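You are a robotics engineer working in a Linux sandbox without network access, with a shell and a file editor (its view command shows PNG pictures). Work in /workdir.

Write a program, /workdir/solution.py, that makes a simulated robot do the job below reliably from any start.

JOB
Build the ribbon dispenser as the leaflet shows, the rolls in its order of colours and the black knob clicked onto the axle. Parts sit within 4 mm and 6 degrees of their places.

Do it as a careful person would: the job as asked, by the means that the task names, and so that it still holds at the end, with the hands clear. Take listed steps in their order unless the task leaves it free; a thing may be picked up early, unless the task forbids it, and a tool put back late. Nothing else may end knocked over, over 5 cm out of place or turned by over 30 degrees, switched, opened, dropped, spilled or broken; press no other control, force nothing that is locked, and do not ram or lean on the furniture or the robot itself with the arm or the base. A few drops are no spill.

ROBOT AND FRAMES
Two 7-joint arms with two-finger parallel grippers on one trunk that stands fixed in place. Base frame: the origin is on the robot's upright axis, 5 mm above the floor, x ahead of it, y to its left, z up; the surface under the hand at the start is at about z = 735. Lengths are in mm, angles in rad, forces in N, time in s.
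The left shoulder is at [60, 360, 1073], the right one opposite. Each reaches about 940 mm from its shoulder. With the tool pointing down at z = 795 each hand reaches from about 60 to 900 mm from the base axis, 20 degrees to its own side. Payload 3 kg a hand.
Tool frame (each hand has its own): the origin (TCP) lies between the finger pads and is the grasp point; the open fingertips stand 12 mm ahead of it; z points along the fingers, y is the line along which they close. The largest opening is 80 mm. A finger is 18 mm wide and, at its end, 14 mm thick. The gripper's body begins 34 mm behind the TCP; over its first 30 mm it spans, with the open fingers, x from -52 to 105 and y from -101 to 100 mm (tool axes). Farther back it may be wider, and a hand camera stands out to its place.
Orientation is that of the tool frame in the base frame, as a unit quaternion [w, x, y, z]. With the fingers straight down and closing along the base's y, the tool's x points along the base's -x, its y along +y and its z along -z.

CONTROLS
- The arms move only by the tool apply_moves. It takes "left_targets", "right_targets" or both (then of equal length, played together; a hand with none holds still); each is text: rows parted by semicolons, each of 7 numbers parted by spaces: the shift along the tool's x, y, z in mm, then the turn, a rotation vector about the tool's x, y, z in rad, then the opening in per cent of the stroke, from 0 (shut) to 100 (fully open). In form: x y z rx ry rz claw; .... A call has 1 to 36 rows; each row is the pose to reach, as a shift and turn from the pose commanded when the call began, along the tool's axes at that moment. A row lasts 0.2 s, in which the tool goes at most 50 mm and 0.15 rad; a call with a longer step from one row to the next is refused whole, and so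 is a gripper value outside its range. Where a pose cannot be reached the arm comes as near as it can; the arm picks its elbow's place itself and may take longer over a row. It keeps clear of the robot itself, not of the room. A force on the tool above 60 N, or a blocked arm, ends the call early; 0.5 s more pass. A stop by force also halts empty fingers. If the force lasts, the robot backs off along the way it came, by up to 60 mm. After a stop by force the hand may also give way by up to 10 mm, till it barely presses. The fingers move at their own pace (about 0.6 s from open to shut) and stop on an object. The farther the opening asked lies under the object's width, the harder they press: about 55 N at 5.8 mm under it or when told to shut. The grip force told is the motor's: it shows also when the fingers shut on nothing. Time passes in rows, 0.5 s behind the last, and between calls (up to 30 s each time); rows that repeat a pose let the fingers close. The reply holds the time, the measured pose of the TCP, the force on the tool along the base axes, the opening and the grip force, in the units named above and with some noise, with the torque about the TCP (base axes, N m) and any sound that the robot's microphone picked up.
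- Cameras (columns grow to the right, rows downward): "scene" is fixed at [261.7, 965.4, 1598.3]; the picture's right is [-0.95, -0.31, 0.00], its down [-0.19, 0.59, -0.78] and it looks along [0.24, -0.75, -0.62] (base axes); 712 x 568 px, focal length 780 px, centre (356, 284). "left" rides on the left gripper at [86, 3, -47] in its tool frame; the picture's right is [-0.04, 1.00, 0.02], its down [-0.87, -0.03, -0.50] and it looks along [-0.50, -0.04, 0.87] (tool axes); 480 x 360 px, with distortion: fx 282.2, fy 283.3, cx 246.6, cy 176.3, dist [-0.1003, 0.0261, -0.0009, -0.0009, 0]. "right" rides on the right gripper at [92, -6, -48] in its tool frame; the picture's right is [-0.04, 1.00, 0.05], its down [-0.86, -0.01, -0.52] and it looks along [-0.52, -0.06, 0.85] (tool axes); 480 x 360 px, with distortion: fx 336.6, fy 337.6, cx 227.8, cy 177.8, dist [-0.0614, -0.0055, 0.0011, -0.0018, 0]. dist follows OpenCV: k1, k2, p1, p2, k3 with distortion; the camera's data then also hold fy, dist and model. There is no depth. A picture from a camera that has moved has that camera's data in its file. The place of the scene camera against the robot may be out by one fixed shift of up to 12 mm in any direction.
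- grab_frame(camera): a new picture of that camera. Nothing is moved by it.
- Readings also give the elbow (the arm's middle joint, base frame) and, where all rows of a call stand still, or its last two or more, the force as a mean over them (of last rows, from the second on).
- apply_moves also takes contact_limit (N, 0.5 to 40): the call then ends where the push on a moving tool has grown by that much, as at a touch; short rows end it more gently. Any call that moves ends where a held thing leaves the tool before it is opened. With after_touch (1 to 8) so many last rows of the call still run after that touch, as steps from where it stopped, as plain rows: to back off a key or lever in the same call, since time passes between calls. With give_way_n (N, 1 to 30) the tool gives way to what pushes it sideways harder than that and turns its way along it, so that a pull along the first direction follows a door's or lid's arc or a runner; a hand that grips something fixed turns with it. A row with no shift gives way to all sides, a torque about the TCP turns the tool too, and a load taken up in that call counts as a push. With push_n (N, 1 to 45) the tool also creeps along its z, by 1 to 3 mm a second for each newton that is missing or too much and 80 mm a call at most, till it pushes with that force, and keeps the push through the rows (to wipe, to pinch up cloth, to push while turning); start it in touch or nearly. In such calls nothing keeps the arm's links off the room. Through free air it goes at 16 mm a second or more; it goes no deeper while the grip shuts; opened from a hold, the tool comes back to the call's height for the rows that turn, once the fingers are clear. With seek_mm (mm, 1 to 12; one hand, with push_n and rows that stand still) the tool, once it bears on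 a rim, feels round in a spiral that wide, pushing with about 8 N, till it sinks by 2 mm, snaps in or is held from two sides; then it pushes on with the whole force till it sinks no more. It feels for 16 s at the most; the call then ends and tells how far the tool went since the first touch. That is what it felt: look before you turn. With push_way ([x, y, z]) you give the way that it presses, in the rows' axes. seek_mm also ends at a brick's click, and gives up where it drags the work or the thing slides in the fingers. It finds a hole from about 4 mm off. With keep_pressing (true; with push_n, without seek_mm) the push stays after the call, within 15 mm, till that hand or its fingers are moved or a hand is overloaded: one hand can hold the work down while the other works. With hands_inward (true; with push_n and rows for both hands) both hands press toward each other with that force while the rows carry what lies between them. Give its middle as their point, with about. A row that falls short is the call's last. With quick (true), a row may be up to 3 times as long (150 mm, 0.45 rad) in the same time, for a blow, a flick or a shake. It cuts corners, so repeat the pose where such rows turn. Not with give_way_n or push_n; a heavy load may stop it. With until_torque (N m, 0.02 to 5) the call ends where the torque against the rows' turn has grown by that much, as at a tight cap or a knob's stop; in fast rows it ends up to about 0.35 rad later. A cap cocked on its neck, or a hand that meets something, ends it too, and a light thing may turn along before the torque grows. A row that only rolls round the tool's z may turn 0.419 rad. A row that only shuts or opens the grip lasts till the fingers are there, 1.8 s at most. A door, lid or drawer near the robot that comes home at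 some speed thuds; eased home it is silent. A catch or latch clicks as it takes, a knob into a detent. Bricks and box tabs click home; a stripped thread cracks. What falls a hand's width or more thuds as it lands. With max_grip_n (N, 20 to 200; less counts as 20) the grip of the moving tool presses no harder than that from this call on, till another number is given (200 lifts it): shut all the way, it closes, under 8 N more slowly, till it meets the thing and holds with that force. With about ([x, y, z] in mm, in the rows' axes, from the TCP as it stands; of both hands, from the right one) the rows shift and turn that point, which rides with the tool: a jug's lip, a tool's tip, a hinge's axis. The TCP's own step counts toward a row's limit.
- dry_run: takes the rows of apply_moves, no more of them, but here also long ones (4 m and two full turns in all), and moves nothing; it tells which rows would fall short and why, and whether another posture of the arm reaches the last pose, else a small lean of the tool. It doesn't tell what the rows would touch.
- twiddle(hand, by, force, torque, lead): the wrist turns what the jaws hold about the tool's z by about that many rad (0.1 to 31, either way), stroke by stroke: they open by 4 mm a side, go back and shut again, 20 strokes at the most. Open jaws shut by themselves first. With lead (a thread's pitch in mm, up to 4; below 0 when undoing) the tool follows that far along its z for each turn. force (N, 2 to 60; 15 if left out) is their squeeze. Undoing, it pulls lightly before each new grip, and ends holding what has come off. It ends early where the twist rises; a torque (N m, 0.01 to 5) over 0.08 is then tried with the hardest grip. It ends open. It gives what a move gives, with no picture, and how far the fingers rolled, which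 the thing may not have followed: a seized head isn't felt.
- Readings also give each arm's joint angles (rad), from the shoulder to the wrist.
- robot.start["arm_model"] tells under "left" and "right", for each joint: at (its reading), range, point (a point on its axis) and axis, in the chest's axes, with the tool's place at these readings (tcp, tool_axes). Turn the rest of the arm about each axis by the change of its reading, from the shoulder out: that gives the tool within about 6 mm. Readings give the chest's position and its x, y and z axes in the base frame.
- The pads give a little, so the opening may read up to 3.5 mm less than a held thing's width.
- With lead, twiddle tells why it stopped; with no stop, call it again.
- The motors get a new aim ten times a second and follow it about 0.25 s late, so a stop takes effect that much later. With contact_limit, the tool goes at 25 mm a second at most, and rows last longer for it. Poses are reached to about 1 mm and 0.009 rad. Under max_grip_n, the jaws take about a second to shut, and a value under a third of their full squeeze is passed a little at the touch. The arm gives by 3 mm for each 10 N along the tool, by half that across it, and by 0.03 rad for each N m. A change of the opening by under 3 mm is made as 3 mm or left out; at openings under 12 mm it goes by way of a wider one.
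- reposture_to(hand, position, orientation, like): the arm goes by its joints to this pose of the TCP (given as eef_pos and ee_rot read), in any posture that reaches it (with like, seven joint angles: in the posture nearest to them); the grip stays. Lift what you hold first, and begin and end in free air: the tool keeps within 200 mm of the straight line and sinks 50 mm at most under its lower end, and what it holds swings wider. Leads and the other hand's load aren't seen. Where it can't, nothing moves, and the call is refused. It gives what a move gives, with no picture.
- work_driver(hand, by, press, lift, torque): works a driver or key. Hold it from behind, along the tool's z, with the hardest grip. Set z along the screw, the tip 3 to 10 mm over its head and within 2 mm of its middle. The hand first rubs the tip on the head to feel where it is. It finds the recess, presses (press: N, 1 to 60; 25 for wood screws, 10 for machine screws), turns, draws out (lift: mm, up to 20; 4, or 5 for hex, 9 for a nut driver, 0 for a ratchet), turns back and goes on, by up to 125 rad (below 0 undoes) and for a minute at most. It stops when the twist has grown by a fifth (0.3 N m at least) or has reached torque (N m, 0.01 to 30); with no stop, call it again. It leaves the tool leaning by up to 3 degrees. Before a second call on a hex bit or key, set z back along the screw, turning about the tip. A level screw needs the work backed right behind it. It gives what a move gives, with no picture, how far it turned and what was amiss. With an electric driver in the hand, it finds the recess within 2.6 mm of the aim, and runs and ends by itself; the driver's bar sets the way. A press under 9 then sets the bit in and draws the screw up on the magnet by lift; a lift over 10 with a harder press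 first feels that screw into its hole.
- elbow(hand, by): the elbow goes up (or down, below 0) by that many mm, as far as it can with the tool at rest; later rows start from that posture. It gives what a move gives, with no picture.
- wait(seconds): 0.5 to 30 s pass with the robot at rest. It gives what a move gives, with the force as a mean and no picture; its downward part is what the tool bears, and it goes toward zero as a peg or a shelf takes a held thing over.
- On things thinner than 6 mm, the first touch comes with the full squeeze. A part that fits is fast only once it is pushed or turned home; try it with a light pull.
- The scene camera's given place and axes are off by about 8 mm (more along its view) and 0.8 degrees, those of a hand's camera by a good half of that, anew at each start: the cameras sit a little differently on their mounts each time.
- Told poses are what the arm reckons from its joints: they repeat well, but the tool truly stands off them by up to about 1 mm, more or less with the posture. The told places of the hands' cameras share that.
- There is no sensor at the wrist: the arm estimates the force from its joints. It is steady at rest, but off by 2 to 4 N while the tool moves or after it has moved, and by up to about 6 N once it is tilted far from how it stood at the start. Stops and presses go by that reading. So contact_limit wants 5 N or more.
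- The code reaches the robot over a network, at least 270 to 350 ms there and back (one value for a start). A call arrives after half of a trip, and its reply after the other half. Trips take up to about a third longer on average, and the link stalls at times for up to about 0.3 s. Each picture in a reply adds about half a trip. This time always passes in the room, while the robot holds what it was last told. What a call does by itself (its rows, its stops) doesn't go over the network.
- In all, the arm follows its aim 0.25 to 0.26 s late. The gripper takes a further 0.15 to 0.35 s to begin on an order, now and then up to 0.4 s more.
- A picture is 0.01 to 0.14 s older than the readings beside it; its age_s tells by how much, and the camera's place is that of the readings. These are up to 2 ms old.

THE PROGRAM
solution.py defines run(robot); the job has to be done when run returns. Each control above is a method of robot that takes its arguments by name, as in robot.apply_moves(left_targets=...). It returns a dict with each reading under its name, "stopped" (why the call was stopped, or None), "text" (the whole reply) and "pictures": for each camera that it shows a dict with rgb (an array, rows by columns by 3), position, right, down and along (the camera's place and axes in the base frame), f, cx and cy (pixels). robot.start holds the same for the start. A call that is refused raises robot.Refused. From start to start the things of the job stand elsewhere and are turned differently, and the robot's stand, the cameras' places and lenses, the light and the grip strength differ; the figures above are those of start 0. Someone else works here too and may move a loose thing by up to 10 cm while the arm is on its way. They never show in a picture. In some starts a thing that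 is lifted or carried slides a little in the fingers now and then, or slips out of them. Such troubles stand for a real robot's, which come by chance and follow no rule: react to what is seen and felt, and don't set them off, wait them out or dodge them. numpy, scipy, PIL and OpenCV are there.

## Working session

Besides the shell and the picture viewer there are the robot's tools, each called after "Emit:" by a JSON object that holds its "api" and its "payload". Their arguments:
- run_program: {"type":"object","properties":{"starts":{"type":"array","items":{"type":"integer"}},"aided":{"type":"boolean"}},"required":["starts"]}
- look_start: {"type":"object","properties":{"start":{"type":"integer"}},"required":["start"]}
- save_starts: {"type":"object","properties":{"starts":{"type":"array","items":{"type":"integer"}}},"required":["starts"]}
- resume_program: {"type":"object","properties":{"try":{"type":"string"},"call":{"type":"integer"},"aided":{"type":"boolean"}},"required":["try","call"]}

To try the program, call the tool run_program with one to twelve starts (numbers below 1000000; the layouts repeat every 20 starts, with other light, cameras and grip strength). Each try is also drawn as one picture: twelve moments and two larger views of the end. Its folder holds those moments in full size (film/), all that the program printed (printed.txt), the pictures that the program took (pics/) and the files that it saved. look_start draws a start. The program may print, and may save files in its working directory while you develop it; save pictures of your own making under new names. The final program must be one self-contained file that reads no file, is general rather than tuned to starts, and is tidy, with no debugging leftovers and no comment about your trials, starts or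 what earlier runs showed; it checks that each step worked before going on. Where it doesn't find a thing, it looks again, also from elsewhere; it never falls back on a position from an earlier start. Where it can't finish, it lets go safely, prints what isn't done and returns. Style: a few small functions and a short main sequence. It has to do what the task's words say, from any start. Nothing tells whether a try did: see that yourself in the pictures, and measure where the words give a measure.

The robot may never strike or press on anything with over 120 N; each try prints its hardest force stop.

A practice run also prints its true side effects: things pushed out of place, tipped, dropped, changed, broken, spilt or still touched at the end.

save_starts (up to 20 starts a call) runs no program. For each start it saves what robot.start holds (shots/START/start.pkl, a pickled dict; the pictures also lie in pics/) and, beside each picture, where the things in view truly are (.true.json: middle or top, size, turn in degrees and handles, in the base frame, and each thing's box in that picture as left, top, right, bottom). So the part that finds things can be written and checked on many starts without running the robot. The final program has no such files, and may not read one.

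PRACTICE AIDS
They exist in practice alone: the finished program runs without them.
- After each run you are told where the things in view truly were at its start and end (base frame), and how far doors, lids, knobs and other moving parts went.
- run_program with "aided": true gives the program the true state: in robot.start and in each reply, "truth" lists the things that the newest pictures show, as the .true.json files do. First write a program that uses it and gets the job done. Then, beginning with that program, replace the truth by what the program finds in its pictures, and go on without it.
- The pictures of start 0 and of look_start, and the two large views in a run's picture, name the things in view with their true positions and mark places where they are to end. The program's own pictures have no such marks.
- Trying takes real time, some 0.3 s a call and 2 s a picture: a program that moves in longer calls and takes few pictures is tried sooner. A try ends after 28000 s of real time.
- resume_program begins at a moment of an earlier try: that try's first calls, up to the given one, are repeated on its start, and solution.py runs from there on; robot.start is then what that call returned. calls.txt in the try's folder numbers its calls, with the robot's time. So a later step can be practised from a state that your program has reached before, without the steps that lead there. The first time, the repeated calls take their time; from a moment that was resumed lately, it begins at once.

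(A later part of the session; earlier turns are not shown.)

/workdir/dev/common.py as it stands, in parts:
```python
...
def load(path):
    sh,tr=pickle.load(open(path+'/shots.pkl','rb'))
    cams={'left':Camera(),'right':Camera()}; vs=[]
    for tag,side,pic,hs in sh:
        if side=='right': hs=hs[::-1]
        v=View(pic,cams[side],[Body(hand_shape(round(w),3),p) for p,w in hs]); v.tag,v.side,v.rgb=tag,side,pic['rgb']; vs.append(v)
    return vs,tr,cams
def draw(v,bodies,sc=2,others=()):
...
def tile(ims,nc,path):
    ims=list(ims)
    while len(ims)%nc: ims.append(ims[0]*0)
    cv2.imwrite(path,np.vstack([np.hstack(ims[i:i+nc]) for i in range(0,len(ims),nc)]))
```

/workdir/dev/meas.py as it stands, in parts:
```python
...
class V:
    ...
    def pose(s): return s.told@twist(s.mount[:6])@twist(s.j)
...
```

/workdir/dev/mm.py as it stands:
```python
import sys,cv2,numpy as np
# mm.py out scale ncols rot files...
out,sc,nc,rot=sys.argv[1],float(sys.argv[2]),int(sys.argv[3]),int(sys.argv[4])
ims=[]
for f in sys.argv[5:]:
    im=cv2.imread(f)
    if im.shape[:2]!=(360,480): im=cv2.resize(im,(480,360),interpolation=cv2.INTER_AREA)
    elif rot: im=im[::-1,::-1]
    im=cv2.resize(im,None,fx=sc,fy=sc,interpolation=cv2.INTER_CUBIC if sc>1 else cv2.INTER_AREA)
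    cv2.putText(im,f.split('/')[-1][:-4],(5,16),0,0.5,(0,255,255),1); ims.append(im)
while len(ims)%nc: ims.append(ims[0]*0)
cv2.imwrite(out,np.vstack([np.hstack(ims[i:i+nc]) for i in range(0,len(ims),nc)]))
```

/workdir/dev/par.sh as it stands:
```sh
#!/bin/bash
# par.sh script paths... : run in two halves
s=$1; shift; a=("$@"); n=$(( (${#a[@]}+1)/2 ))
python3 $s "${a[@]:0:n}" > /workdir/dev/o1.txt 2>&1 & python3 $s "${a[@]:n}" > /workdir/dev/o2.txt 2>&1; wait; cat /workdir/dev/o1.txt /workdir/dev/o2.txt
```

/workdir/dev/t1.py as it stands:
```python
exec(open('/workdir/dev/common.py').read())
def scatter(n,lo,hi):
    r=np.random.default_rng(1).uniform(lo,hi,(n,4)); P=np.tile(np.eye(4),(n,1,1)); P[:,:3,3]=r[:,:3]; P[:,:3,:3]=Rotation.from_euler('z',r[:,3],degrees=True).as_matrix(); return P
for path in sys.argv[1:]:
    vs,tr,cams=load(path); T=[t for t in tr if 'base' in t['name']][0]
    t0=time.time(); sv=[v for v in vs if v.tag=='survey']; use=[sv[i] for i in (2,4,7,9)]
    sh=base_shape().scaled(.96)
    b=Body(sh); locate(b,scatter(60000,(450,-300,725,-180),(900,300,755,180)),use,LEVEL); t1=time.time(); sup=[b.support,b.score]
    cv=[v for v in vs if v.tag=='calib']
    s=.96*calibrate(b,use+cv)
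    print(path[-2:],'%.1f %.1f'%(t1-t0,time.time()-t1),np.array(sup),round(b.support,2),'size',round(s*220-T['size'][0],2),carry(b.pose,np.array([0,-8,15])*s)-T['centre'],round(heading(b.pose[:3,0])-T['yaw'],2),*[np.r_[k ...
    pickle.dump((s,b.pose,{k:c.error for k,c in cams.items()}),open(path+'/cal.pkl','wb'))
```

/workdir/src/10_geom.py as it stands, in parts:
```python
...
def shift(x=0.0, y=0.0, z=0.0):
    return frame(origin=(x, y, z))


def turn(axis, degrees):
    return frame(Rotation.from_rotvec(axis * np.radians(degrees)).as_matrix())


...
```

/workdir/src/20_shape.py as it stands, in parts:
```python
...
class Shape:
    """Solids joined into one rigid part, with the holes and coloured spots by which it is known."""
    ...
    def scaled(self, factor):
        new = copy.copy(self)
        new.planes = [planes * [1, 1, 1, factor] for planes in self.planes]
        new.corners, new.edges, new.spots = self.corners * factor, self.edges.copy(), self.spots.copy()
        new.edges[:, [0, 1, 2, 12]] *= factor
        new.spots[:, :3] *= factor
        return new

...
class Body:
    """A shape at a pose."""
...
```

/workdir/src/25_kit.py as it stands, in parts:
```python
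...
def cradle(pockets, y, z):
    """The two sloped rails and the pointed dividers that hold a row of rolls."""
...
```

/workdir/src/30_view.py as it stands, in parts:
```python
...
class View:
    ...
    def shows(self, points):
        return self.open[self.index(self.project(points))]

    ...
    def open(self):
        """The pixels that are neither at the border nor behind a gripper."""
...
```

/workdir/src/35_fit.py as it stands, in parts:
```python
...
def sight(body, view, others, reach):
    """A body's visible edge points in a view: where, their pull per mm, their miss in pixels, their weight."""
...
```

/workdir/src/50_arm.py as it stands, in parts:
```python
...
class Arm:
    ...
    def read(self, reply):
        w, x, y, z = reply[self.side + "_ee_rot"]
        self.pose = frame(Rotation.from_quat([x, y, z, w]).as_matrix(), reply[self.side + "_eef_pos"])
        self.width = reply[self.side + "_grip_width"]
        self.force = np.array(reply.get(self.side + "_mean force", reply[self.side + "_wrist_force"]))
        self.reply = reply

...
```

View /workdir/start0/pics/000_scene.png

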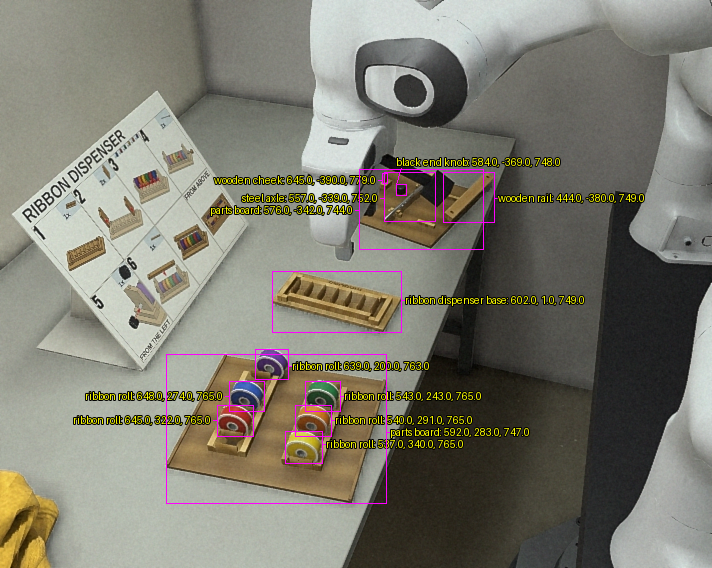

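Emit:
{"api": "run_program", "payload": {"starts": [10,11,12,13,14,15,16,17,18,19], "aided": true}}

```text
start 10: the program ran to its end; ended at 135 s after 96 calls; force stops 0; side effects: none; picture: runs/009_start10/film.png
truly, at the start (base frame, mm): ribbon dispenser base middle [675.0, -32.0, 749.0], turned 105.0 degrees; ribbon roll middle [796.0, 224.0, 766.0], turned 58.0 degrees; ribbon roll middle [789.0, 274.0, 766.0], turned 50.0 degrees; ribbon roll middle [675.0, 284.0, 766.0], turned 9.0 degrees; ribbon roll middle [682.0, 234.0, 766.0], turned 12.0 degrees; ribbon roll middle [803.0, 174.0, 766.0], turned -73.0 degrees; ribbon roll middle [689.0, 183.0, 766.0], turned 48.0 degrees; wooden cheek middle [757.0, -335.0, 780.0], turned 87.0 degrees; wooden cheek middle [753.0, -413.0, 780.0], turned 87.0 degrees; steel axle middle [651.0, -381.0, 752.0], turned 177.0 degrees; wooden rail middle [598.0, -473.0, 750.0], turned 86.0 degrees; black end knob middle [785.0, -290.0, 748.0], turned -9.0 degrees; parts board middle [672.0, -379.0, 744.0], turned -93.0 degrees; parts board middle [737.0, 228.0, 747.0], turned -82.0 degrees
truly, at the end (base frame, mm): ribbon dispenser base middle [675.0, -32.0, 749.0], turned 105.0 degrees; ribbon roll middle [796.0, 224.0, 766.0], turned 58.0 degrees; ribbon roll middle [789.0, 274.0, 766.0], turned 50.0 degrees; ribbon roll middle [675.0, 284.0, 766.0], turned 9.0 degrees; ribbon roll middle [682.0, 234.0, 766.0], turned 12.0 degrees; ribbon roll middle [803.0, 174.0, 766.0], turned -73.0 degrees; ribbon roll middle [689.0, 183.0, 766.0], turned 48.0 degrees; wooden cheek middle [757.0, -335.0, 780.0], turned 87.0 degrees; wooden cheek middle [753.0, -413.0, 780.0], turned 87.0 degrees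; steel axle middle [651.0, -381.0, 752.0], turned 177.0 degrees; wooden rail middle [598.0, -473.0, 750.0], turned 86.0 degrees; black end knob middle [785.0, -290.0, 748.0], turned -9.0 degrees; parts board middle [672.0, -379.0, 744.0], turned -93.0 degrees

start 11: the program ran to its end; ended at 122 s after 84 calls; force stops 0; side effects: none; picture: runs/009_start11/film.png
truly, at the start (base frame, mm): ribbon dispenser base middle [756.0, -157.0, 760.0], turned -147.0 degrees; ribbon roll middle [783.0, 93.0, 778.0], turned -22.0 degrees; ribbon roll middle [679.0, 177.0, 778.0], turned 166.0 degrees; ribbon roll middle [791.0, 193.0, 778.0], turned -7.0 degrees; ribbon roll middle [787.0, 143.0, 778.0], turned -7.0 degrees; ribbon roll middle [675.0, 127.0, 778.0], turned 5.0 degrees; ribbon roll middle [683.0, 227.0, 778.0], turned -132.0 degrees; wooden cheek middle [807.0, -415.0, 792.0], turned 99.0 degrees; wooden cheek middle [813.0, -468.0, 792.0], turned 88.0 degrees; steel axle middle [712.0, -438.0, 764.0], turned 178.0 degrees; wooden rail middle [606.0, -471.0, 763.0], turned 75.0 degrees; black end knob middle [832.0, -518.0, 760.0], turned 48.0 degrees; parts board middle [732.0, -436.0, 755.0], turned -92.0 degrees; parts board middle [731.0, 161.0, 758.0], turned -95.0 degrees
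truly, at the end (base frame, mm): ribbon dispenser base middle [756.0, -157.0, 760.0], turned -147.0 degrees; ribbon roll middle [783.0, 93.0, 778.0], turned -22.0 degrees; ribbon roll middle [679.0, 177.0, 778.0], turned 166.0 degrees; ribbon roll middle [791.0, 193.0, 778.0], turned -7.0 degrees; ribbon roll middle [787.0, 143.0, 778.0], turned -7.0 degrees; ribbon roll middle [675.0, 127.0, 778.0], turned 5.0 degrees; ribbon roll middle [683.0, 227.0, 778.0], turned -132.0 degrees; wooden cheek middle [807.0, -415.0, 792.0], turned 99.0 degrees; wooden cheek middle [813.0, -468.0, 792.0], turned 88.0 degrees; steel axle middle [712.0, -438.0, 764.0], turned 178.0 degrees; wooden rail middle [606.0, -471.0, 763.0], turned 75.0 degrees; black end knob middle [832.0, -518.0, 760.0], turned 48.0 degrees
no calib 75 25
no calib 60 -10
no calib -80 -10
no calib -100 30

start 12: the program ran to its end; ended at 150 s after 96 calls; force stops 0; side effects: none; picture: runs/009_start12/film.png
truly, at the start (base frame, mm): ribbon dispenser base middle [572.0, -11.0, 747.0], turned 168.0 degrees; ribbon roll middle [577.0, 374.0, 764.0], turned 59.0 degrees; ribbon roll middle [557.0, 278.0, 764.0], turned -6.0 degrees; ribbon roll middle [567.0, 326.0, 764.0], turned 166.0 degrees; ribbon roll middle [668.0, 281.0, 764.0], turned -114.0 degrees; ribbon roll middle [656.0, 205.0, 762.0], turned -13.0 degrees; ribbon roll middle [678.0, 329.0, 764.0], turned -66.0 degrees; wooden cheek middle [711.0, -288.0, 778.0], turned 87.0 degrees; wooden cheek middle [707.0, -364.0, 778.0], turned 87.0 degrees; steel axle middle [608.0, -344.0, 749.0], turned -142.0 degrees; wooden rail middle [499.0, -279.0, 748.0], turned 100.0 degrees; black end knob middle [748.0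, -172.0, 741.0], turned -34.0 degrees; parts board middle [615.0, 304.0, 745.0], turned -101.0 degrees; parts board middle [628.0, -331.0, 742.0], turned -93.0 degrees
truly, at the end (base frame, mm): ribbon dispenser base middle [572.0, -11.0, 747.0], turned 168.0 degrees; ribbon roll middle [577.0, 374.0, 764.0], turned 59.0 degrees; ribbon roll middle [557.0, 278.0, 764.0], turned -6.0 degrees; ribbon roll middle [567.0, 326.0, 764.0], turned 166.0 degrees; ribbon roll middle [668.0, 281.0, 764.0], turned -114.0 degrees; ribbon roll middle [656.0, 205.0, 762.0], turned -13.0 degrees; ribbon roll middle [678.0, 329.0, 764.0], turned -66.0 degrees; wooden cheek middle [711.0, -288.0, 778.0], turned 87.0 degrees; wooden cheek middle [707.0, -364.0, 778.0], turned 87.0 degrees; steel axle middle [608.0, -344.0, 749.0], turned -142.0 degrees; wooden rail middle [499.0, -279.0, 748.0], turned 100.0 degrees; black end knob middle [748.0, -172.0, 741.0], turned -34.0 degrees; parts board middle [615.0, 304.0, 745.0], turned -101.0 degrees; parts board middle [628.0, -331.0, 742.0], turned -93.0 degrees

start 13: the program ran to its end; ended at 116 s after 84 calls; force stops 0; side effects: none; picture: runs/009_start13/film.png
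truly, at the start (base frame, mm): ribbon dispenser base middle [774.0, -12.0, 758.0], turned -106.0 degrees; ribbon roll middle [618.0, 380.0, 774.0], turned -2.0 degrees; ribbon roll middle [715.0, 252.0, 774.0], turned 6.0 degrees; ribbon roll middle [614.0, 332.0, 774.0], turned -3.0 degrees; ribbon roll middle [610.0, 284.0, 774.0], turned -3.0 degrees; ribbon roll middle [718.0, 300.0, 774.0], turned -48.0 degrees; ribbon roll middle [722.0, 348.0, 774.0], turned 7.0 degrees; wooden cheek middle [758.0, -213.0, 788.0], turned 103.0 degrees; wooden cheek middle [775.0, -284.0, 788.0], turned 103.0 degrees; steel axle middle [667.0, -296.0, 756.0], turned 156.0 degrees; wooden rail middle [553.0, -248.0, 759.0], turned 114.0 degrees; black end knob middle [774.0, -396.0, 752.0], turned -82.0 degrees; parts board middle [692.0, -276.0, 753.0], turned -77.0 degrees; folded blue t-shirt middle [597.0, 750.0, 775.0], turned -84.0 degrees; folded blue t-shirt middle [607.0, 755.0, 754.0], turned -87.0 degrees
truly, at the end (base frame, mm): ribbon dispenser base middle [774.0, -12.0, 758.0], turned -106.0 degrees; ribbon roll middle [618.0, 380.0, 774.0], turned -2.0 degrees; ribbon roll middle [715.0, 252.0, 774.0], turned 6.0 degrees; ribbon roll middle [614.0, 332.0, 774.0], turned -3.0 degrees; ribbon roll middle [610.0, 284.0, 774.0], turned -3.0 degrees; ribbon roll middle [718.0, 300.0, 774.0], turned -48.0 degrees; ribbon roll middle [722.0, 348.0, 774.0], turned 7.0 degrees; wooden cheek middle [758.0, -213.0, 788.0], turned 103.0 degrees; wooden cheek middle [775.0, -284.0, 788.0], turned 103.0 degrees; steel axle middle [667.0, -296.0, 756.0], turned 156.0 degrees; wooden rail middle [553.0, -248.0, 759.0], turned 114.0 degrees; black end knob middle [774.0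, -396.0, 752.0], turned -82.0 degrees; parts board middle [664.0, 316.0, 756.0], turned -94.0 degrees
no calib -80 -10
no calib -100 30
no calib 80 -10
no calib 100 30

start 14: the program ran to its end; ended at 131 s after 87 calls; force stops 0; side effects: none; picture: runs/009_start14/film.png
truly, at the start (base frame, mm): ribbon dispenser base middle [778.0, -52.0, 757.0], turned -117.0 degrees; ribbon roll middle [697.0, 193.0, 775.0], turned -6.0 degrees; ribbon roll middle [814.0, 206.0, 775.0], turned 16.0 degrees; ribbon roll middle [820.0, 258.0, 775.0], turned -9.0 degrees; ribbon roll middle [703.0, 245.0, 775.0], turned 27.0 degrees; ribbon roll middle [808.0, 155.0, 775.0], turned -5.0 degrees; ribbon roll middle [709.0, 297.0, 775.0], turned -9.0 degrees; wooden cheek middle [862.0, -380.0, 789.0], turned 91.0 degrees; wooden cheek middle [862.0, -460.0, 789.0], turned 91.0 degrees; steel axle middle [757.0, -434.0, 761.0], turned -180.0 degrees; wooden rail middle [670.0, -447.0, 762.0], turned 88.0 degrees; black end knob middle [877.0, -546.0, 756.0], turned -16.0 degrees; parts board middle [756.0, 226.0, 755.0], turned -97.0 degrees
truly, at the end (base frame, mm): ribbon dispenser base middle [778.0, -52.0, 757.0], turned -117.0 degrees; ribbon roll middle [697.0, 193.0, 775.0], turned -6.0 degrees; ribbon roll middle [814.0, 206.0, 775.0], turned 16.0 degrees; ribbon roll middle [820.0, 258.0, 775.0], turned -9.0 degrees; ribbon roll middle [703.0, 245.0, 775.0], turned 27.0 degrees; ribbon roll middle [808.0, 155.0, 775.0], turned -5.0 degrees; ribbon roll middle [709.0, 297.0, 775.0], turned -9.0 degrees; wooden cheek middle [862.0, -380.0, 789.0], turned 91.0 degrees; wooden cheek middle [862.0, -460.0, 789.0], turned 91.0 degrees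; steel axle middle [757.0, -434.0, 761.0], turned -180.0 degrees; wooden rail middle [670.0, -447.0, 762.0], turned 88.0 degrees; black end knob middle [877.0, -546.0, 756.0], turned -16.0 degrees
no calib 75 25
no calib -80 -10
no calib -100 30

start 15: the program ran to its end; ended at 144 s after 96 calls; force stops 0; side effects: none; picture: runs/009_start15/film.png
truly, at the start (base frame, mm): ribbon dispenser base middle [657.0, -37.0, 763.0], turned -77.0 degrees; ribbon roll middle [640.0, 272.0, 780.0], turned 166.0 degrees; ribbon roll middle [629.0, 224.0, 780.0], turned 166.0 degrees; ribbon roll middle [553.0, 368.0, 780.0], turned 166.0 degrees; ribbon roll middle [541.0, 321.0, 780.0], turned 166.0 degrees; ribbon roll middle [652.0, 319.0, 780.0], turned -14.0 degrees; ribbon roll middle [530.0, 273.0, 780.0], turned -14.0 degrees; wooden cheek middle [689.0, -253.0, 794.0], turned 98.0 degrees; wooden cheek middle [698.0, -327.0, 794.0], turned 97.0 degrees; steel axle middle [597.0, -316.0, 767.0], turned -172.0 degrees; wooden rail middle [491.0, -247.0, 766.0], turned -77.0 degrees; black end knob middle [662.0, -454.0, 757.0], turned 121.0 degrees; parts board middle [588.0, 297.0, 761.0], turned -104.0 degrees; parts board middle [616.0, -310.0, 758.0], turned -82.0 degrees; leaflet middle [937.0, -60.0, 882.0], turned -85.0 degrees
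truly, at the end (base frame, mm): ribbon dispenser base middle [657.0, -37.0, 763.0], turned -77.0 degrees; ribbon roll middle [640.0, 272.0, 780.0], turned 166.0 degrees; ribbon roll middle [629.0, 224.0, 780.0], turned 166.0 degrees; ribbon roll middle [553.0, 368.0, 780.0], turned 166.0 degrees; ribbon roll middle [541.0, 321.0, 780.0], turned 166.0 degrees; ribbon roll middle [652.0, 319.0, 780.0], turned -14.0 degrees; ribbon roll middle [530.0, 273.0, 780.0], turned -14.0 degrees; wooden cheek middle [689.0, -253.0, 794.0], turned 98.0 degrees; wooden cheek middle [698.0, -327.0, 794.0], turned 97.0 degrees; steel axle middle [597.0, -316.0, 767.0], turned -172.0 degrees; wooden rail middle [491.0, -247.0, 766.0], turned -77.0 degrees; black end knob middle [662.0, -454.0, 757.0], turned 121.0 degrees; parts board middle [588.0, 297.0, 761.0], turned -104.0 degrees; parts board middle [616.0, -310.0, 758.0], turned -82.0 degrees; folded blue t-shirt middle [553.0, 704.0, 780.0], turned -87.0 degrees

start 16: the program ran to its end; ended at 137 s after 96 calls; force stops 0; side effects: none; picture: runs/009_start16/film.png
truly, at the start (base frame, mm): ribbon dispenser base middle [599.0, -78.0, 745.0], turned 27.0 degrees; ribbon roll middle [703.0, 95.0, 762.0], turned -167.0 degrees; ribbon roll middle [580.0, 202.0, 762.0], turned -145.0 degrees; ribbon roll middle [593.0, 105.0, 762.0], turned -173.0 degrees; ribbon roll middle [690.0, 192.0, 762.0], turned -169.0 degrees; ribbon roll middle [587.0, 153.0, 762.0], turned -174.0 degrees; ribbon roll middle [697.0, 143.0, 762.0], turned -168.0 degrees; wooden cheek middle [644.0, -419.0, 775.0], turned 61.0 degrees; wooden cheek middle [636.0, -467.0, 775.0], turned 74.0 degrees; steel axle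 middle [537.0, -413.0, 744.0], turned -57.0 degrees; wooden rail middle [445.0, -452.0, 749.0], turned 58.0 degrees; black end knob middle [753.0, -363.0, 739.0], turned 118.0 degrees; parts board middle [639.0, 148.0, 743.0], turned -83.0 degrees; parts board middle [567.0, -417.0, 740.0], turned -106.0 degrees
truly, at the end (base frame, mm): ribbon dispenser base middle [599.0, -78.0, 745.0], turned 27.0 degrees; ribbon roll middle [703.0, 95.0, 762.0], turned -167.0 degrees; ribbon roll middle [580.0, 202.0, 762.0], turned -145.0 degrees; ribbon roll middle [593.0, 105.0, 762.0], turned -173.0 degrees; ribbon roll middle [690.0, 192.0, 762.0], turned -169.0 degrees; ribbon roll middle [587.0, 153.0, 762.0], turned -174.0 degrees; ribbon roll middle [697.0, 143.0, 762.0], turned -168.0 degrees; wooden cheek middle [644.0, -419.0, 775.0], turned 61.0 degrees; wooden cheek middle [636.0, -467.0, 775.0], turned 74.0 degrees; steel axle middle [537.0, -413.0, 744.0], turned -57.0 degrees; wooden rail middle [445.0, -452.0, 749.0], turned 58.0 degrees; black end knob middle [753.0, -363.0, 739.0], turned 118.0 degrees; parts board middle [567.0, -417.0, 740.0], turned -106.0 degrees; folded blue t-shirt middle [627.0, 587.0, 762.0], turned -93.0 degrees; folded blue t-shirt middle [638.0, 590.0, 741.0], turned -96.0 degrees

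start 17: the program ran to its end; ended at 144 s after 96 calls; force stops 0; side effects: none; picture: runs/009_start17/film.png
truly, at the start (base frame, mm): ribbon dispenser base middle [670.0, -72.0, 746.0], turned 136.0 degrees; ribbon roll middle [660.0, 186.0, 763.0], turned 168.0 degrees; ribbon roll middle [666.0, 235.0, 763.0], turned 170.0 degrees; ribbon roll middle [567.0, 322.0, 763.0], turned 176.0 degrees; ribbon roll middle [672.0, 284.0, 763.0], turned 169.0 degrees; ribbon roll middle [555.0, 224.0, 763.0], turned 140.0 degrees; ribbon roll middle [561.0, 273.0, 763.0], turned 144.0 degrees; wooden cheek middle [737.0, -315.0, 777.0], turned 74.0 degrees; wooden cheek middle [717.0, -388.0, 777.0], turned -105.0 degrees; steel axle middle [619.0, -350.0, 749.0], turned 172.0 degrees; wooden rail middle [538.0, -299.0, 749.0], turned -132.0 degrees; black end knob middle [645.0, -419.0, 745.0], turned -85.0 degrees; parts board middle [611.0, 254.0, 744.0], turned -97.0 degrees; parts board middle [647.0, -339.0, 741.0], turned -106.0 degrees
truly, at the end (base frame, mm): ribbon dispenser base middle [670.0, -72.0, 746.0], turned 136.0 degrees; ribbon roll middle [660.0, 186.0, 763.0], turned 168.0 degrees; ribbon roll middle [666.0, 235.0, 763.0], turned 170.0 degrees; ribbon roll middle [567.0, 322.0, 763.0], turned 176.0 degrees; ribbon roll middle [672.0, 284.0, 763.0], turned 169.0 degrees; ribbon roll middle [555.0, 224.0, 763.0], turned 140.0 degrees; ribbon roll middle [561.0, 273.0, 763.0], turned 144.0 degrees; wooden cheek middle [737.0, -315.0, 777.0], turned 74.0 degrees; wooden cheek middle [717.0, -388.0, 777.0], turned -105.0 degrees; steel axle middle [619.0, -350.0, 749.0], turned 172.0 degrees; wooden rail middle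 [538.0, -299.0, 749.0], turned -132.0 degrees; black end knob middle [645.0, -419.0, 745.0], turned -85.0 degrees; parts board middle [647.0, -339.0, 741.0], turned -106.0 degrees; parts board middle [611.0, 254.0, 744.0], turned -97.0 degrees; folded blue t-shirt middle [594.0, 690.0, 763.0], turned -89.0 degrees

start 18: the program ran to its end; ended at 135 s after 96 calls; force stops 0; side effects: none; picture: runs/009_start18/film.png
truly, at the start (base frame, mm): ribbon dispenser base middle [688.0, -116.0, 746.0], turned -15.0 degrees; ribbon roll middle [682.0, 254.0, 763.0], turned 155.0 degrees; ribbon roll middle [681.0, 151.0, 764.0], turned 146.0 degrees; ribbon roll middle [795.0, 227.0, 763.0], turned 179.0 degrees; ribbon roll middle [794.0, 124.0, 763.0], turned 140.0 degrees; ribbon roll middle [681.0, 202.0, 763.0], turned 146.0 degrees; ribbon roll middle [795.0, 175.0, 763.0], turned 174.0 degrees; wooden cheek middle [825.0, -397.0, 778.0], turned 85.0 degrees; wooden cheek middle [818.0, -476.0, 778.0], turned 85.0 degrees; steel axle middle [716.0, -441.0, 750.0], turned 175.0 degrees; wooden rail middle [604.0, -415.0, 747.0], turned 96.0 degrees; black end knob middle [811.0, -368.0, 745.0], turned 25.0 degrees; parts board middle [735.0, 189.0, 744.0], turned -91.0 degrees; parts board middle [737.0, -440.0, 741.0], turned -95.0 degrees
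truly, at the end (base frame, mm): ribbon dispenser base middle [688.0, -116.0, 746.0], turned -15.0 degrees; ribbon roll middle [682.0, 254.0, 763.0], turned 155.0 degrees; ribbon roll middle [681.0, 151.0, 764.0], turned 146.0 degrees; ribbon roll middle [795.0, 227.0, 763.0], turned 179.0 degrees; ribbon roll middle [794.0, 124.0, 763.0], turned 140.0 degrees; ribbon roll middle [681.0, 202.0, 763.0], turned 146.0 degrees; ribbon roll middle [795.0, 175.0, 763.0], turned 174.0 degrees; wooden cheek middle [825.0, -397.0, 778.0], turned 85.0 degrees; wooden cheek middle [818.0, -476.0, 778.0], turned 85.0 degrees; steel axle middle [716.0, -441.0, 750.0], turned 175.0 degrees; wooden rail middle [604.0, -415.0, 747.0], turned 96.0 degrees; black end knob middle [811.0, -368.0, 745.0], turned 25.0 degrees

start 19: the program ran to its end; ended at 127 s after 84 calls; force stops 0; side effects: none; picture: runs/009_start19/film.png
truly, at the start (base frame, mm): ribbon dispenser base middle [756.0, 185.0, 760.0], turned -131.0 degrees; ribbon roll middle [796.0, 427.0, 777.0], turned -18.0 degrees; ribbon roll middle [686.0, 498.0, 777.0], turned -5.0 degrees; ribbon roll middle [798.0, 378.0, 777.0], turned -83.0 degrees; ribbon roll middle [687.0, 449.0, 777.0], turned 75.0 degrees; ribbon roll middle [795.0, 476.0, 777.0], turned 67.0 degrees; ribbon roll middle [688.0, 400.0, 777.0], turned 1.0 degrees; wooden cheek middle [892.0, -114.0, 791.0], turned 100.0 degrees; wooden cheek middle [899.0, -166.0, 791.0], turned 106.0 degrees; steel axle middle [789.0, -155.0, 762.0], turned -21.0 degrees; wooden rail middle [712.0, -177.0, 763.0], turned -113.0 degrees; black end knob middle [934.0, -210.0, 759.0], turned 44.0 degrees; parts board middle [814.0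, -161.0, 755.0], turned -74.0 degrees
truly, at the end (base frame, mm): ribbon dispenser base middle [756.0, 185.0, 760.0], turned -131.0 degrees; ribbon roll middle [796.0, 427.0, 777.0], turned -18.0 degrees; ribbon roll middle [686.0, 498.0, 777.0], turned -5.0 degrees; ribbon roll middle [798.0, 378.0, 777.0], turned -83.0 degrees; ribbon roll middle [687.0, 449.0, 777.0], turned 75.0 degrees; ribbon roll middle [795.0, 476.0, 777.0], turned 67.0 degrees; ribbon roll middle [688.0, 400.0, 777.0], turned 1.0 degrees; wooden cheek middle [892.0, -114.0, 791.0], turned 100.0 degrees; wooden cheek middle [899.0, -166.0, 791.0], turned 106.0 degrees; steel axle middle [789.0, -155.0, 762.0], turned -21.0 degrees; wooden rail middle [712.0, -177.0, 763.0], turned -113.0 degrees; black end knob middle [934.0, -210.0, 759.0], turned 44.0 degrees
no calib -75 25
no calib -60 -10
no calib 80 -10
no calib 100 30
```

```bash
cd /workdir && time dev/par.sh dev/t1.py runs/009_start1{0..9}
```

```text
10 4.2 7.9 [0.92 0.68] 0.93 size -1.07 [-0.1   0.16 -0.08] -0.28 [ 3.51 -0.4   0.02 -0.41 -0.28  0.29] [-2.01 -0.47 -4.52 -0.24  0.3   0.02] 1.4
11 4.1 5.4 [0.75 0.6 ] 0.94 size -0.71 [0.1  0.04 0.61] -0.21 [ -2.09  -2.12 -11.01   0.09   0.17  -0.05] [-1.44  5.72 11.16  0.05  0.25  0.56] 1.4
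12 3.5 8.0 [0.84 0.59] 0.91 size -1.35 [-0.29  0.19  0.02] 0.43 [-1.08  1.86 -0.55  0.27 -0.07  0.17] [-0.55  0.92  3.85 -0.2  -0.08 -0.16] 1.3
13 4.1 5.8 [0.83 0.55] 0.94 size -0.41 [-0.08 -0.64  0.32] -0.13 [ 0.18  1.79  4.69 -0.11  0.37 -0.31] [-3.51 -1.76 -0.59 -0.07  0.24  0.2 ] 0.8
14 3.7 5.9 [0.89 0.53] 0.93 size -1.23 [-0.55 -0.72  0.48] -0.34 [-0.11  2.15 -4.18 -0.13 -0.13 -0.46] [-1.42  0.03 -1.4   0.09 -0.38 -0.37] 1.0
15 4.1 8.0 [0.84 0.59] 0.95 size -0.59 [ 0.71 -0.17  0.34] 0.21 [ 3.33  0.52  3.62  0.29 -0.17 -0.15] [ 2.2   0.3  -3.09 -0.47 -0.   -0.58] 1.6
16 4.0 7.5 [0.81 0.54] 0.96 size -0.92 [ 0.01 -0.04  0.09] -0.24 [ 1.02  3.34 -1.2  -0.05  0.13 -0.06] [-3.63 -0.82  6.7  -0.37  0.07  0.23] 1.3
17 3.8 8.2 [0.89 0.65] 0.93 size -0.74 [-0.15 -0.4  -0.15] 0.1 [ 0.23  1.27 -3.03  0.27 -0.25 -0.49] [ 2.3  -2.75 -9.09  0.    0.18  0.12] 1.0
18 3.5 7.9 [0.8  0.64] 0.92 size -1.2 [-0.78  0.52 -0.01] 0.38 [ 1.57  3.86  9.13  0.25  0.23 -0.17] [ 4.72  0.63  2.96 -0.16 -0.18 -0.06] 2.7
19 3.7 5.4 [0.88 0.63] 0.93 size -0.9 [-0.53 -0.29  0.22] 0.37 [ 2.51 -3.53 -3.66 -0.35  0.28  0.08] [ 1.89 -5.45  3.24 -0.8   0.22 -0.61] 1.7
real	0m57.084s
user	1m43.055s
sys	0m5.976s
```

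```bash
cd /workdir && ls runs/009_start16/pics | head -40 | tr '\n' ' ' && python3 dev/mm.py dev/a.png 0.8 4 1 $(ls runs/009_start16/pics/*.png | sed -n '4,8p;19,23p;30,35p')
```

```text
000_left.json 000_left.png 000_right.json 000_right.png 000_scene.json 000_scene.png 004_left.json 004_left.png 007_left.json 007_left.png 009_left.json 009_left.png 012_left.json 012_left.png 014_left.json 014_left.png 018_left.json 018_left.png 022_left.json 022_left.png 025_left.json 025_left.png 029_left.json 029_left.png 032_left.json 032_left.png 036_left.json 036_left.png 040_left.json 040_left.png 043_left.json 043_left.png 047_left.json 047_left.png 051_left.json 051_left.png 054_right.json 054_right.png 057_right.json 057_right.png 
```

View /workdir/dev/a.png

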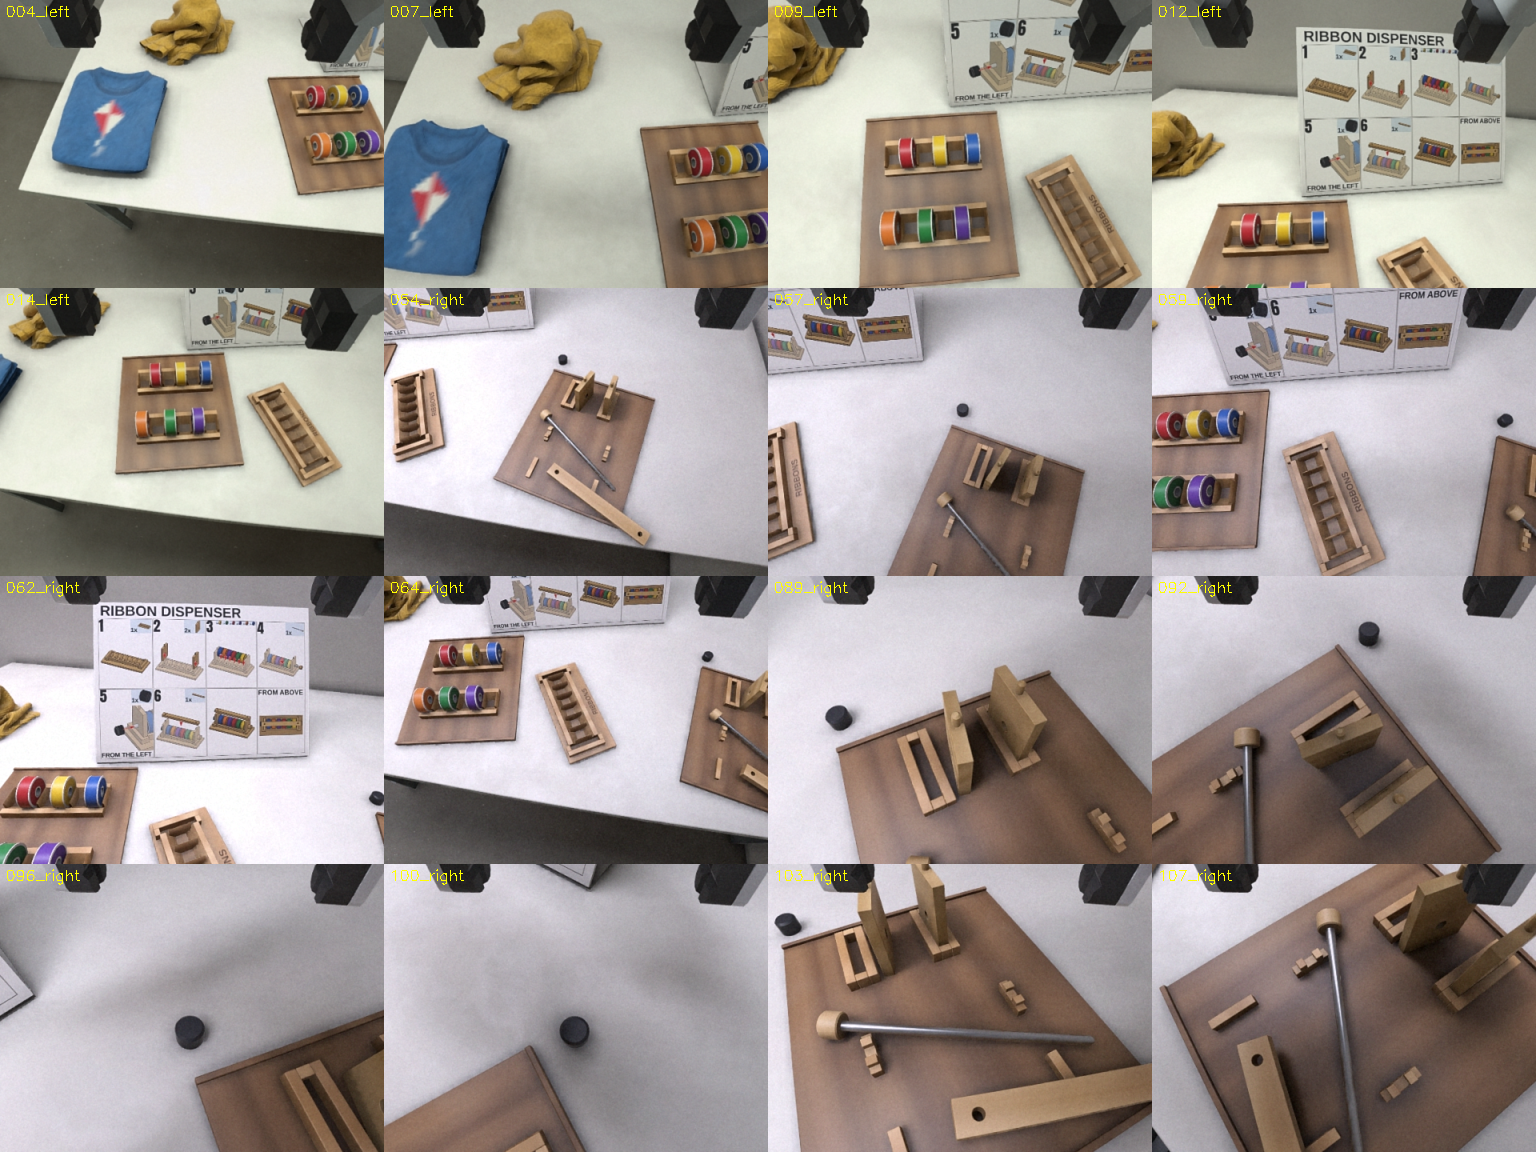

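```bash
cd /workdir && cat >> dev/common.py <<'EOF'
def RUN(s): return f'/workdir/runs/00{8+(int(s)>9)}_start{s}'
def loadc(s):
    path=RUN(s); vs,tr,cams=load(path); sc,bp,er=pickle.load(open(path+'/cal.pkl','rb'))
    for k in cams: cams[k].error=er[k]
    return vs,tr,sc,bp
EOF
cat > dev/t2.py <<'EOF'
exec(open('/workdir/dev/common.py').read())
# fit dimensions of parameterised shapes
def plate(p): return [box((-p['a'],p['a']),(-p['b'],p['b']),(0,p['t']))]+[box((-p['a'],p['a']),(e*(p['b']-p['lw']),e*p['b']),(p['t'],p['lh'])) for e in BOTH]
def rb(p): return Shape(plate(p)+cradle(6,p['y1'],p['t'])+cradle(6,p['y2'],p['t']))
def pb(p):
    s=plate(p)
    for x in (p['x1'],p['x2']):
        for e in BOTH:
            s.append(box((x+e*5.5,x+e*p['hw']),(p['hy']-p['hl'],p['hy']+p['hl']),(p['t'],p['hh'])))
            s.append(box((x-5.5,x+5.5),(p['hy']+e*28.6,p['hy']+e*p['hl']),(p['t'],p['hh'])))
    for e in BOTH:
        xs=(e*p['rx']-p['rw'],e*p['rx']+p['rw'])
        s.append(box(xs,(p['ry']-p['rl'],p['ry']+p['rl']),(p['t'],p['rh'])))
        xs=(e*p['ax']-p['rw'],e*p['ax']+p['rw'])
        s.append(box(xs,(p['ay']-p['al'],p['ay']+p['al']),(p['t'],p['ah'])))
        for f in BOTH: s.append(box(xs,(p['ay']+f*p['p1'],p['ay']+f*p['p2']),(p['ah'],p['ph'])))
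    return Shape(s)
P=dict(a=120,b=140,t=5.5,lw=4,lh=9)
kind=sys.argv[1]
if kind=='r': f=rb; P.update(y1=60,y2=-55)
else: f=pb; P.update(x1=-49,x2=31,hw=13.5,hy=86,hl=36,hh=18,rx=60,rw=4,ry=-96,rl=20,rh=14,ax=60,ay=-20,al=16,ah=14,p1=4.5,p2=10,ph=20)
data=[]
for s in sys.argv[2:]:
    vs,tr,sc,bp=loadc(s)
    T=sorted([t for t in tr if t['name']=='parts board'],key=lambda t:t['centre'][1])[-1 if kind=='r' else 0]
    b=Body(f(P).scaled(sc),shift(*T['centre'][:2],bp[2,3])@turn(Z,T['yaw']))
    use=[v for v in vs if (v.tag=='ribbon roll' if kind=='r' else v.tag in('wooden cheek','steel axle','wooden rail'))]
    if kind=='r': use+=[v for v in vs if v.tag=='survey' and v.shows(b.pose[None,:3,3])[0]]
    fit({b:LEVEL*[1,1,1e-3,1,1,1]},use); data.append((b,use,sc)); print(s,b.support,np.array(T['size'])/sc)
def cost(P):
    sh=f(P); c=0;n=0
    for b,use,sc in data:
        b.shape=sh.scaled(sc)
        for v in use:
            _,_,m,w=sight(b,v,(),3); c+=(w*np.exp(-m**2/2)).sum(); n+=len(m)
    return c/n
best=cost(P)
for step in (1,.5,.25):
    for k in P:
        for e in BOTH:
            while True:
                Q=dict(P); Q[k]+=e*step; c=cost(Q)
                if c<=best: break
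                P,best=Q,c
    cost(P)
    for b,use,sc in data: fit({b:LEVEL*[1,1,1e-3,1,1,1]},use,reaches=(3,2))
    best=cost(P); print(round(best,3),P)
tile([draw(v,[b],1.6) for b,use,sc in data[:2] for v in use[1:3]],2,f'dev/{kind}.png')
EOF
(python3 dev/t2.py r 3 10 14 17 > dev/o1.txt 2>&1 & python3 dev/t2.py p 16 19 12 14 > dev/o2.txt 2>&1; wait; cat dev/o1.txt dev/o2.txt)
```

```text
3 0.7367028 [240.93 281.09  26.44]
10 0.77665305 [240.64 280.74  25.71]
14 0.7872077 [241.35 281.57  26.15]
17 0.78290564 [240.96 281.29  26.54]
0.732 {'a': 120, 'b': 140, 't': 5.5, 'lw': 4, 'lh': 9, 'y1': 60, 'y2': -55}
0.732 {'a': 120, 'b': 140, 't': 5.5, 'lw': 4, 'lh': 9, 'y1': 60, 'y2': -55}
0.737 {'a': 120.25, 'b': 140, 't': 5.25, 'lw': 4.25, 'lh': 9.25, 'y1': 60.25, 'y2': -55}
16 0.7712379 [241.37 281.06  20.38]
19 0.69665 [241.14 281.51  20.18]
12 0.6743712 [241.67 281.06  20.23]
14 0.6893091 [241.35 281.57  20.11]
0.696 {'a': 120, 'b': 140, 't': 5.5, 'lw': 4, 'lh': 9, 'x1': -49, 'x2': 30, 'hw': 13.5, 'hy': 85, 'hl': 36, 'hh': 18, 'rx': 60, 'rw': 4, 'ry': -95, 'rl': 20, 'rh': 14, 'ax': 60, 'ay': -20, 'al': 16, 'ah': 15, 'p1': 4.5, 'p2': 11, 'ph': 20}
0.73 {'a': 120, 'b': 140, 't': 5.5, 'lw': 4, 'lh': 9, 'x1': -49.5, 'x2': 30, 'hw': 14.0, 'hy': 85, 'hl': 36, 'hh': 17.5, 'rx': 60, 'rw': 4, 'ry': -95.5, 'rl': 20, 'rh': 14, 'ax': 60, 'ay': -20, 'al': 16, 'ah': 14.5, 'p1': 4.5, 'p2': 11, 'ph': 19.5}
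0.743 {'a': 120, 'b': 140.25, 't': 5.5, 'lw': 4.25, 'lh': 9, 'x1': -49.75, 'x2': 30.25, 'hw': 14.0, 'hy': 85.25, 'hl': 36.25, 'hh': 17.5, 'rx': 60, 'rw': 4, 'ry': -95.5, 'rl': 20, 'rh': 13.75, 'ax': 60, 'ay': -20, 'al': 16, 'ah': 14.5, 'p1': 4.75, 'p2': 11, 'ph': 19.5}
```

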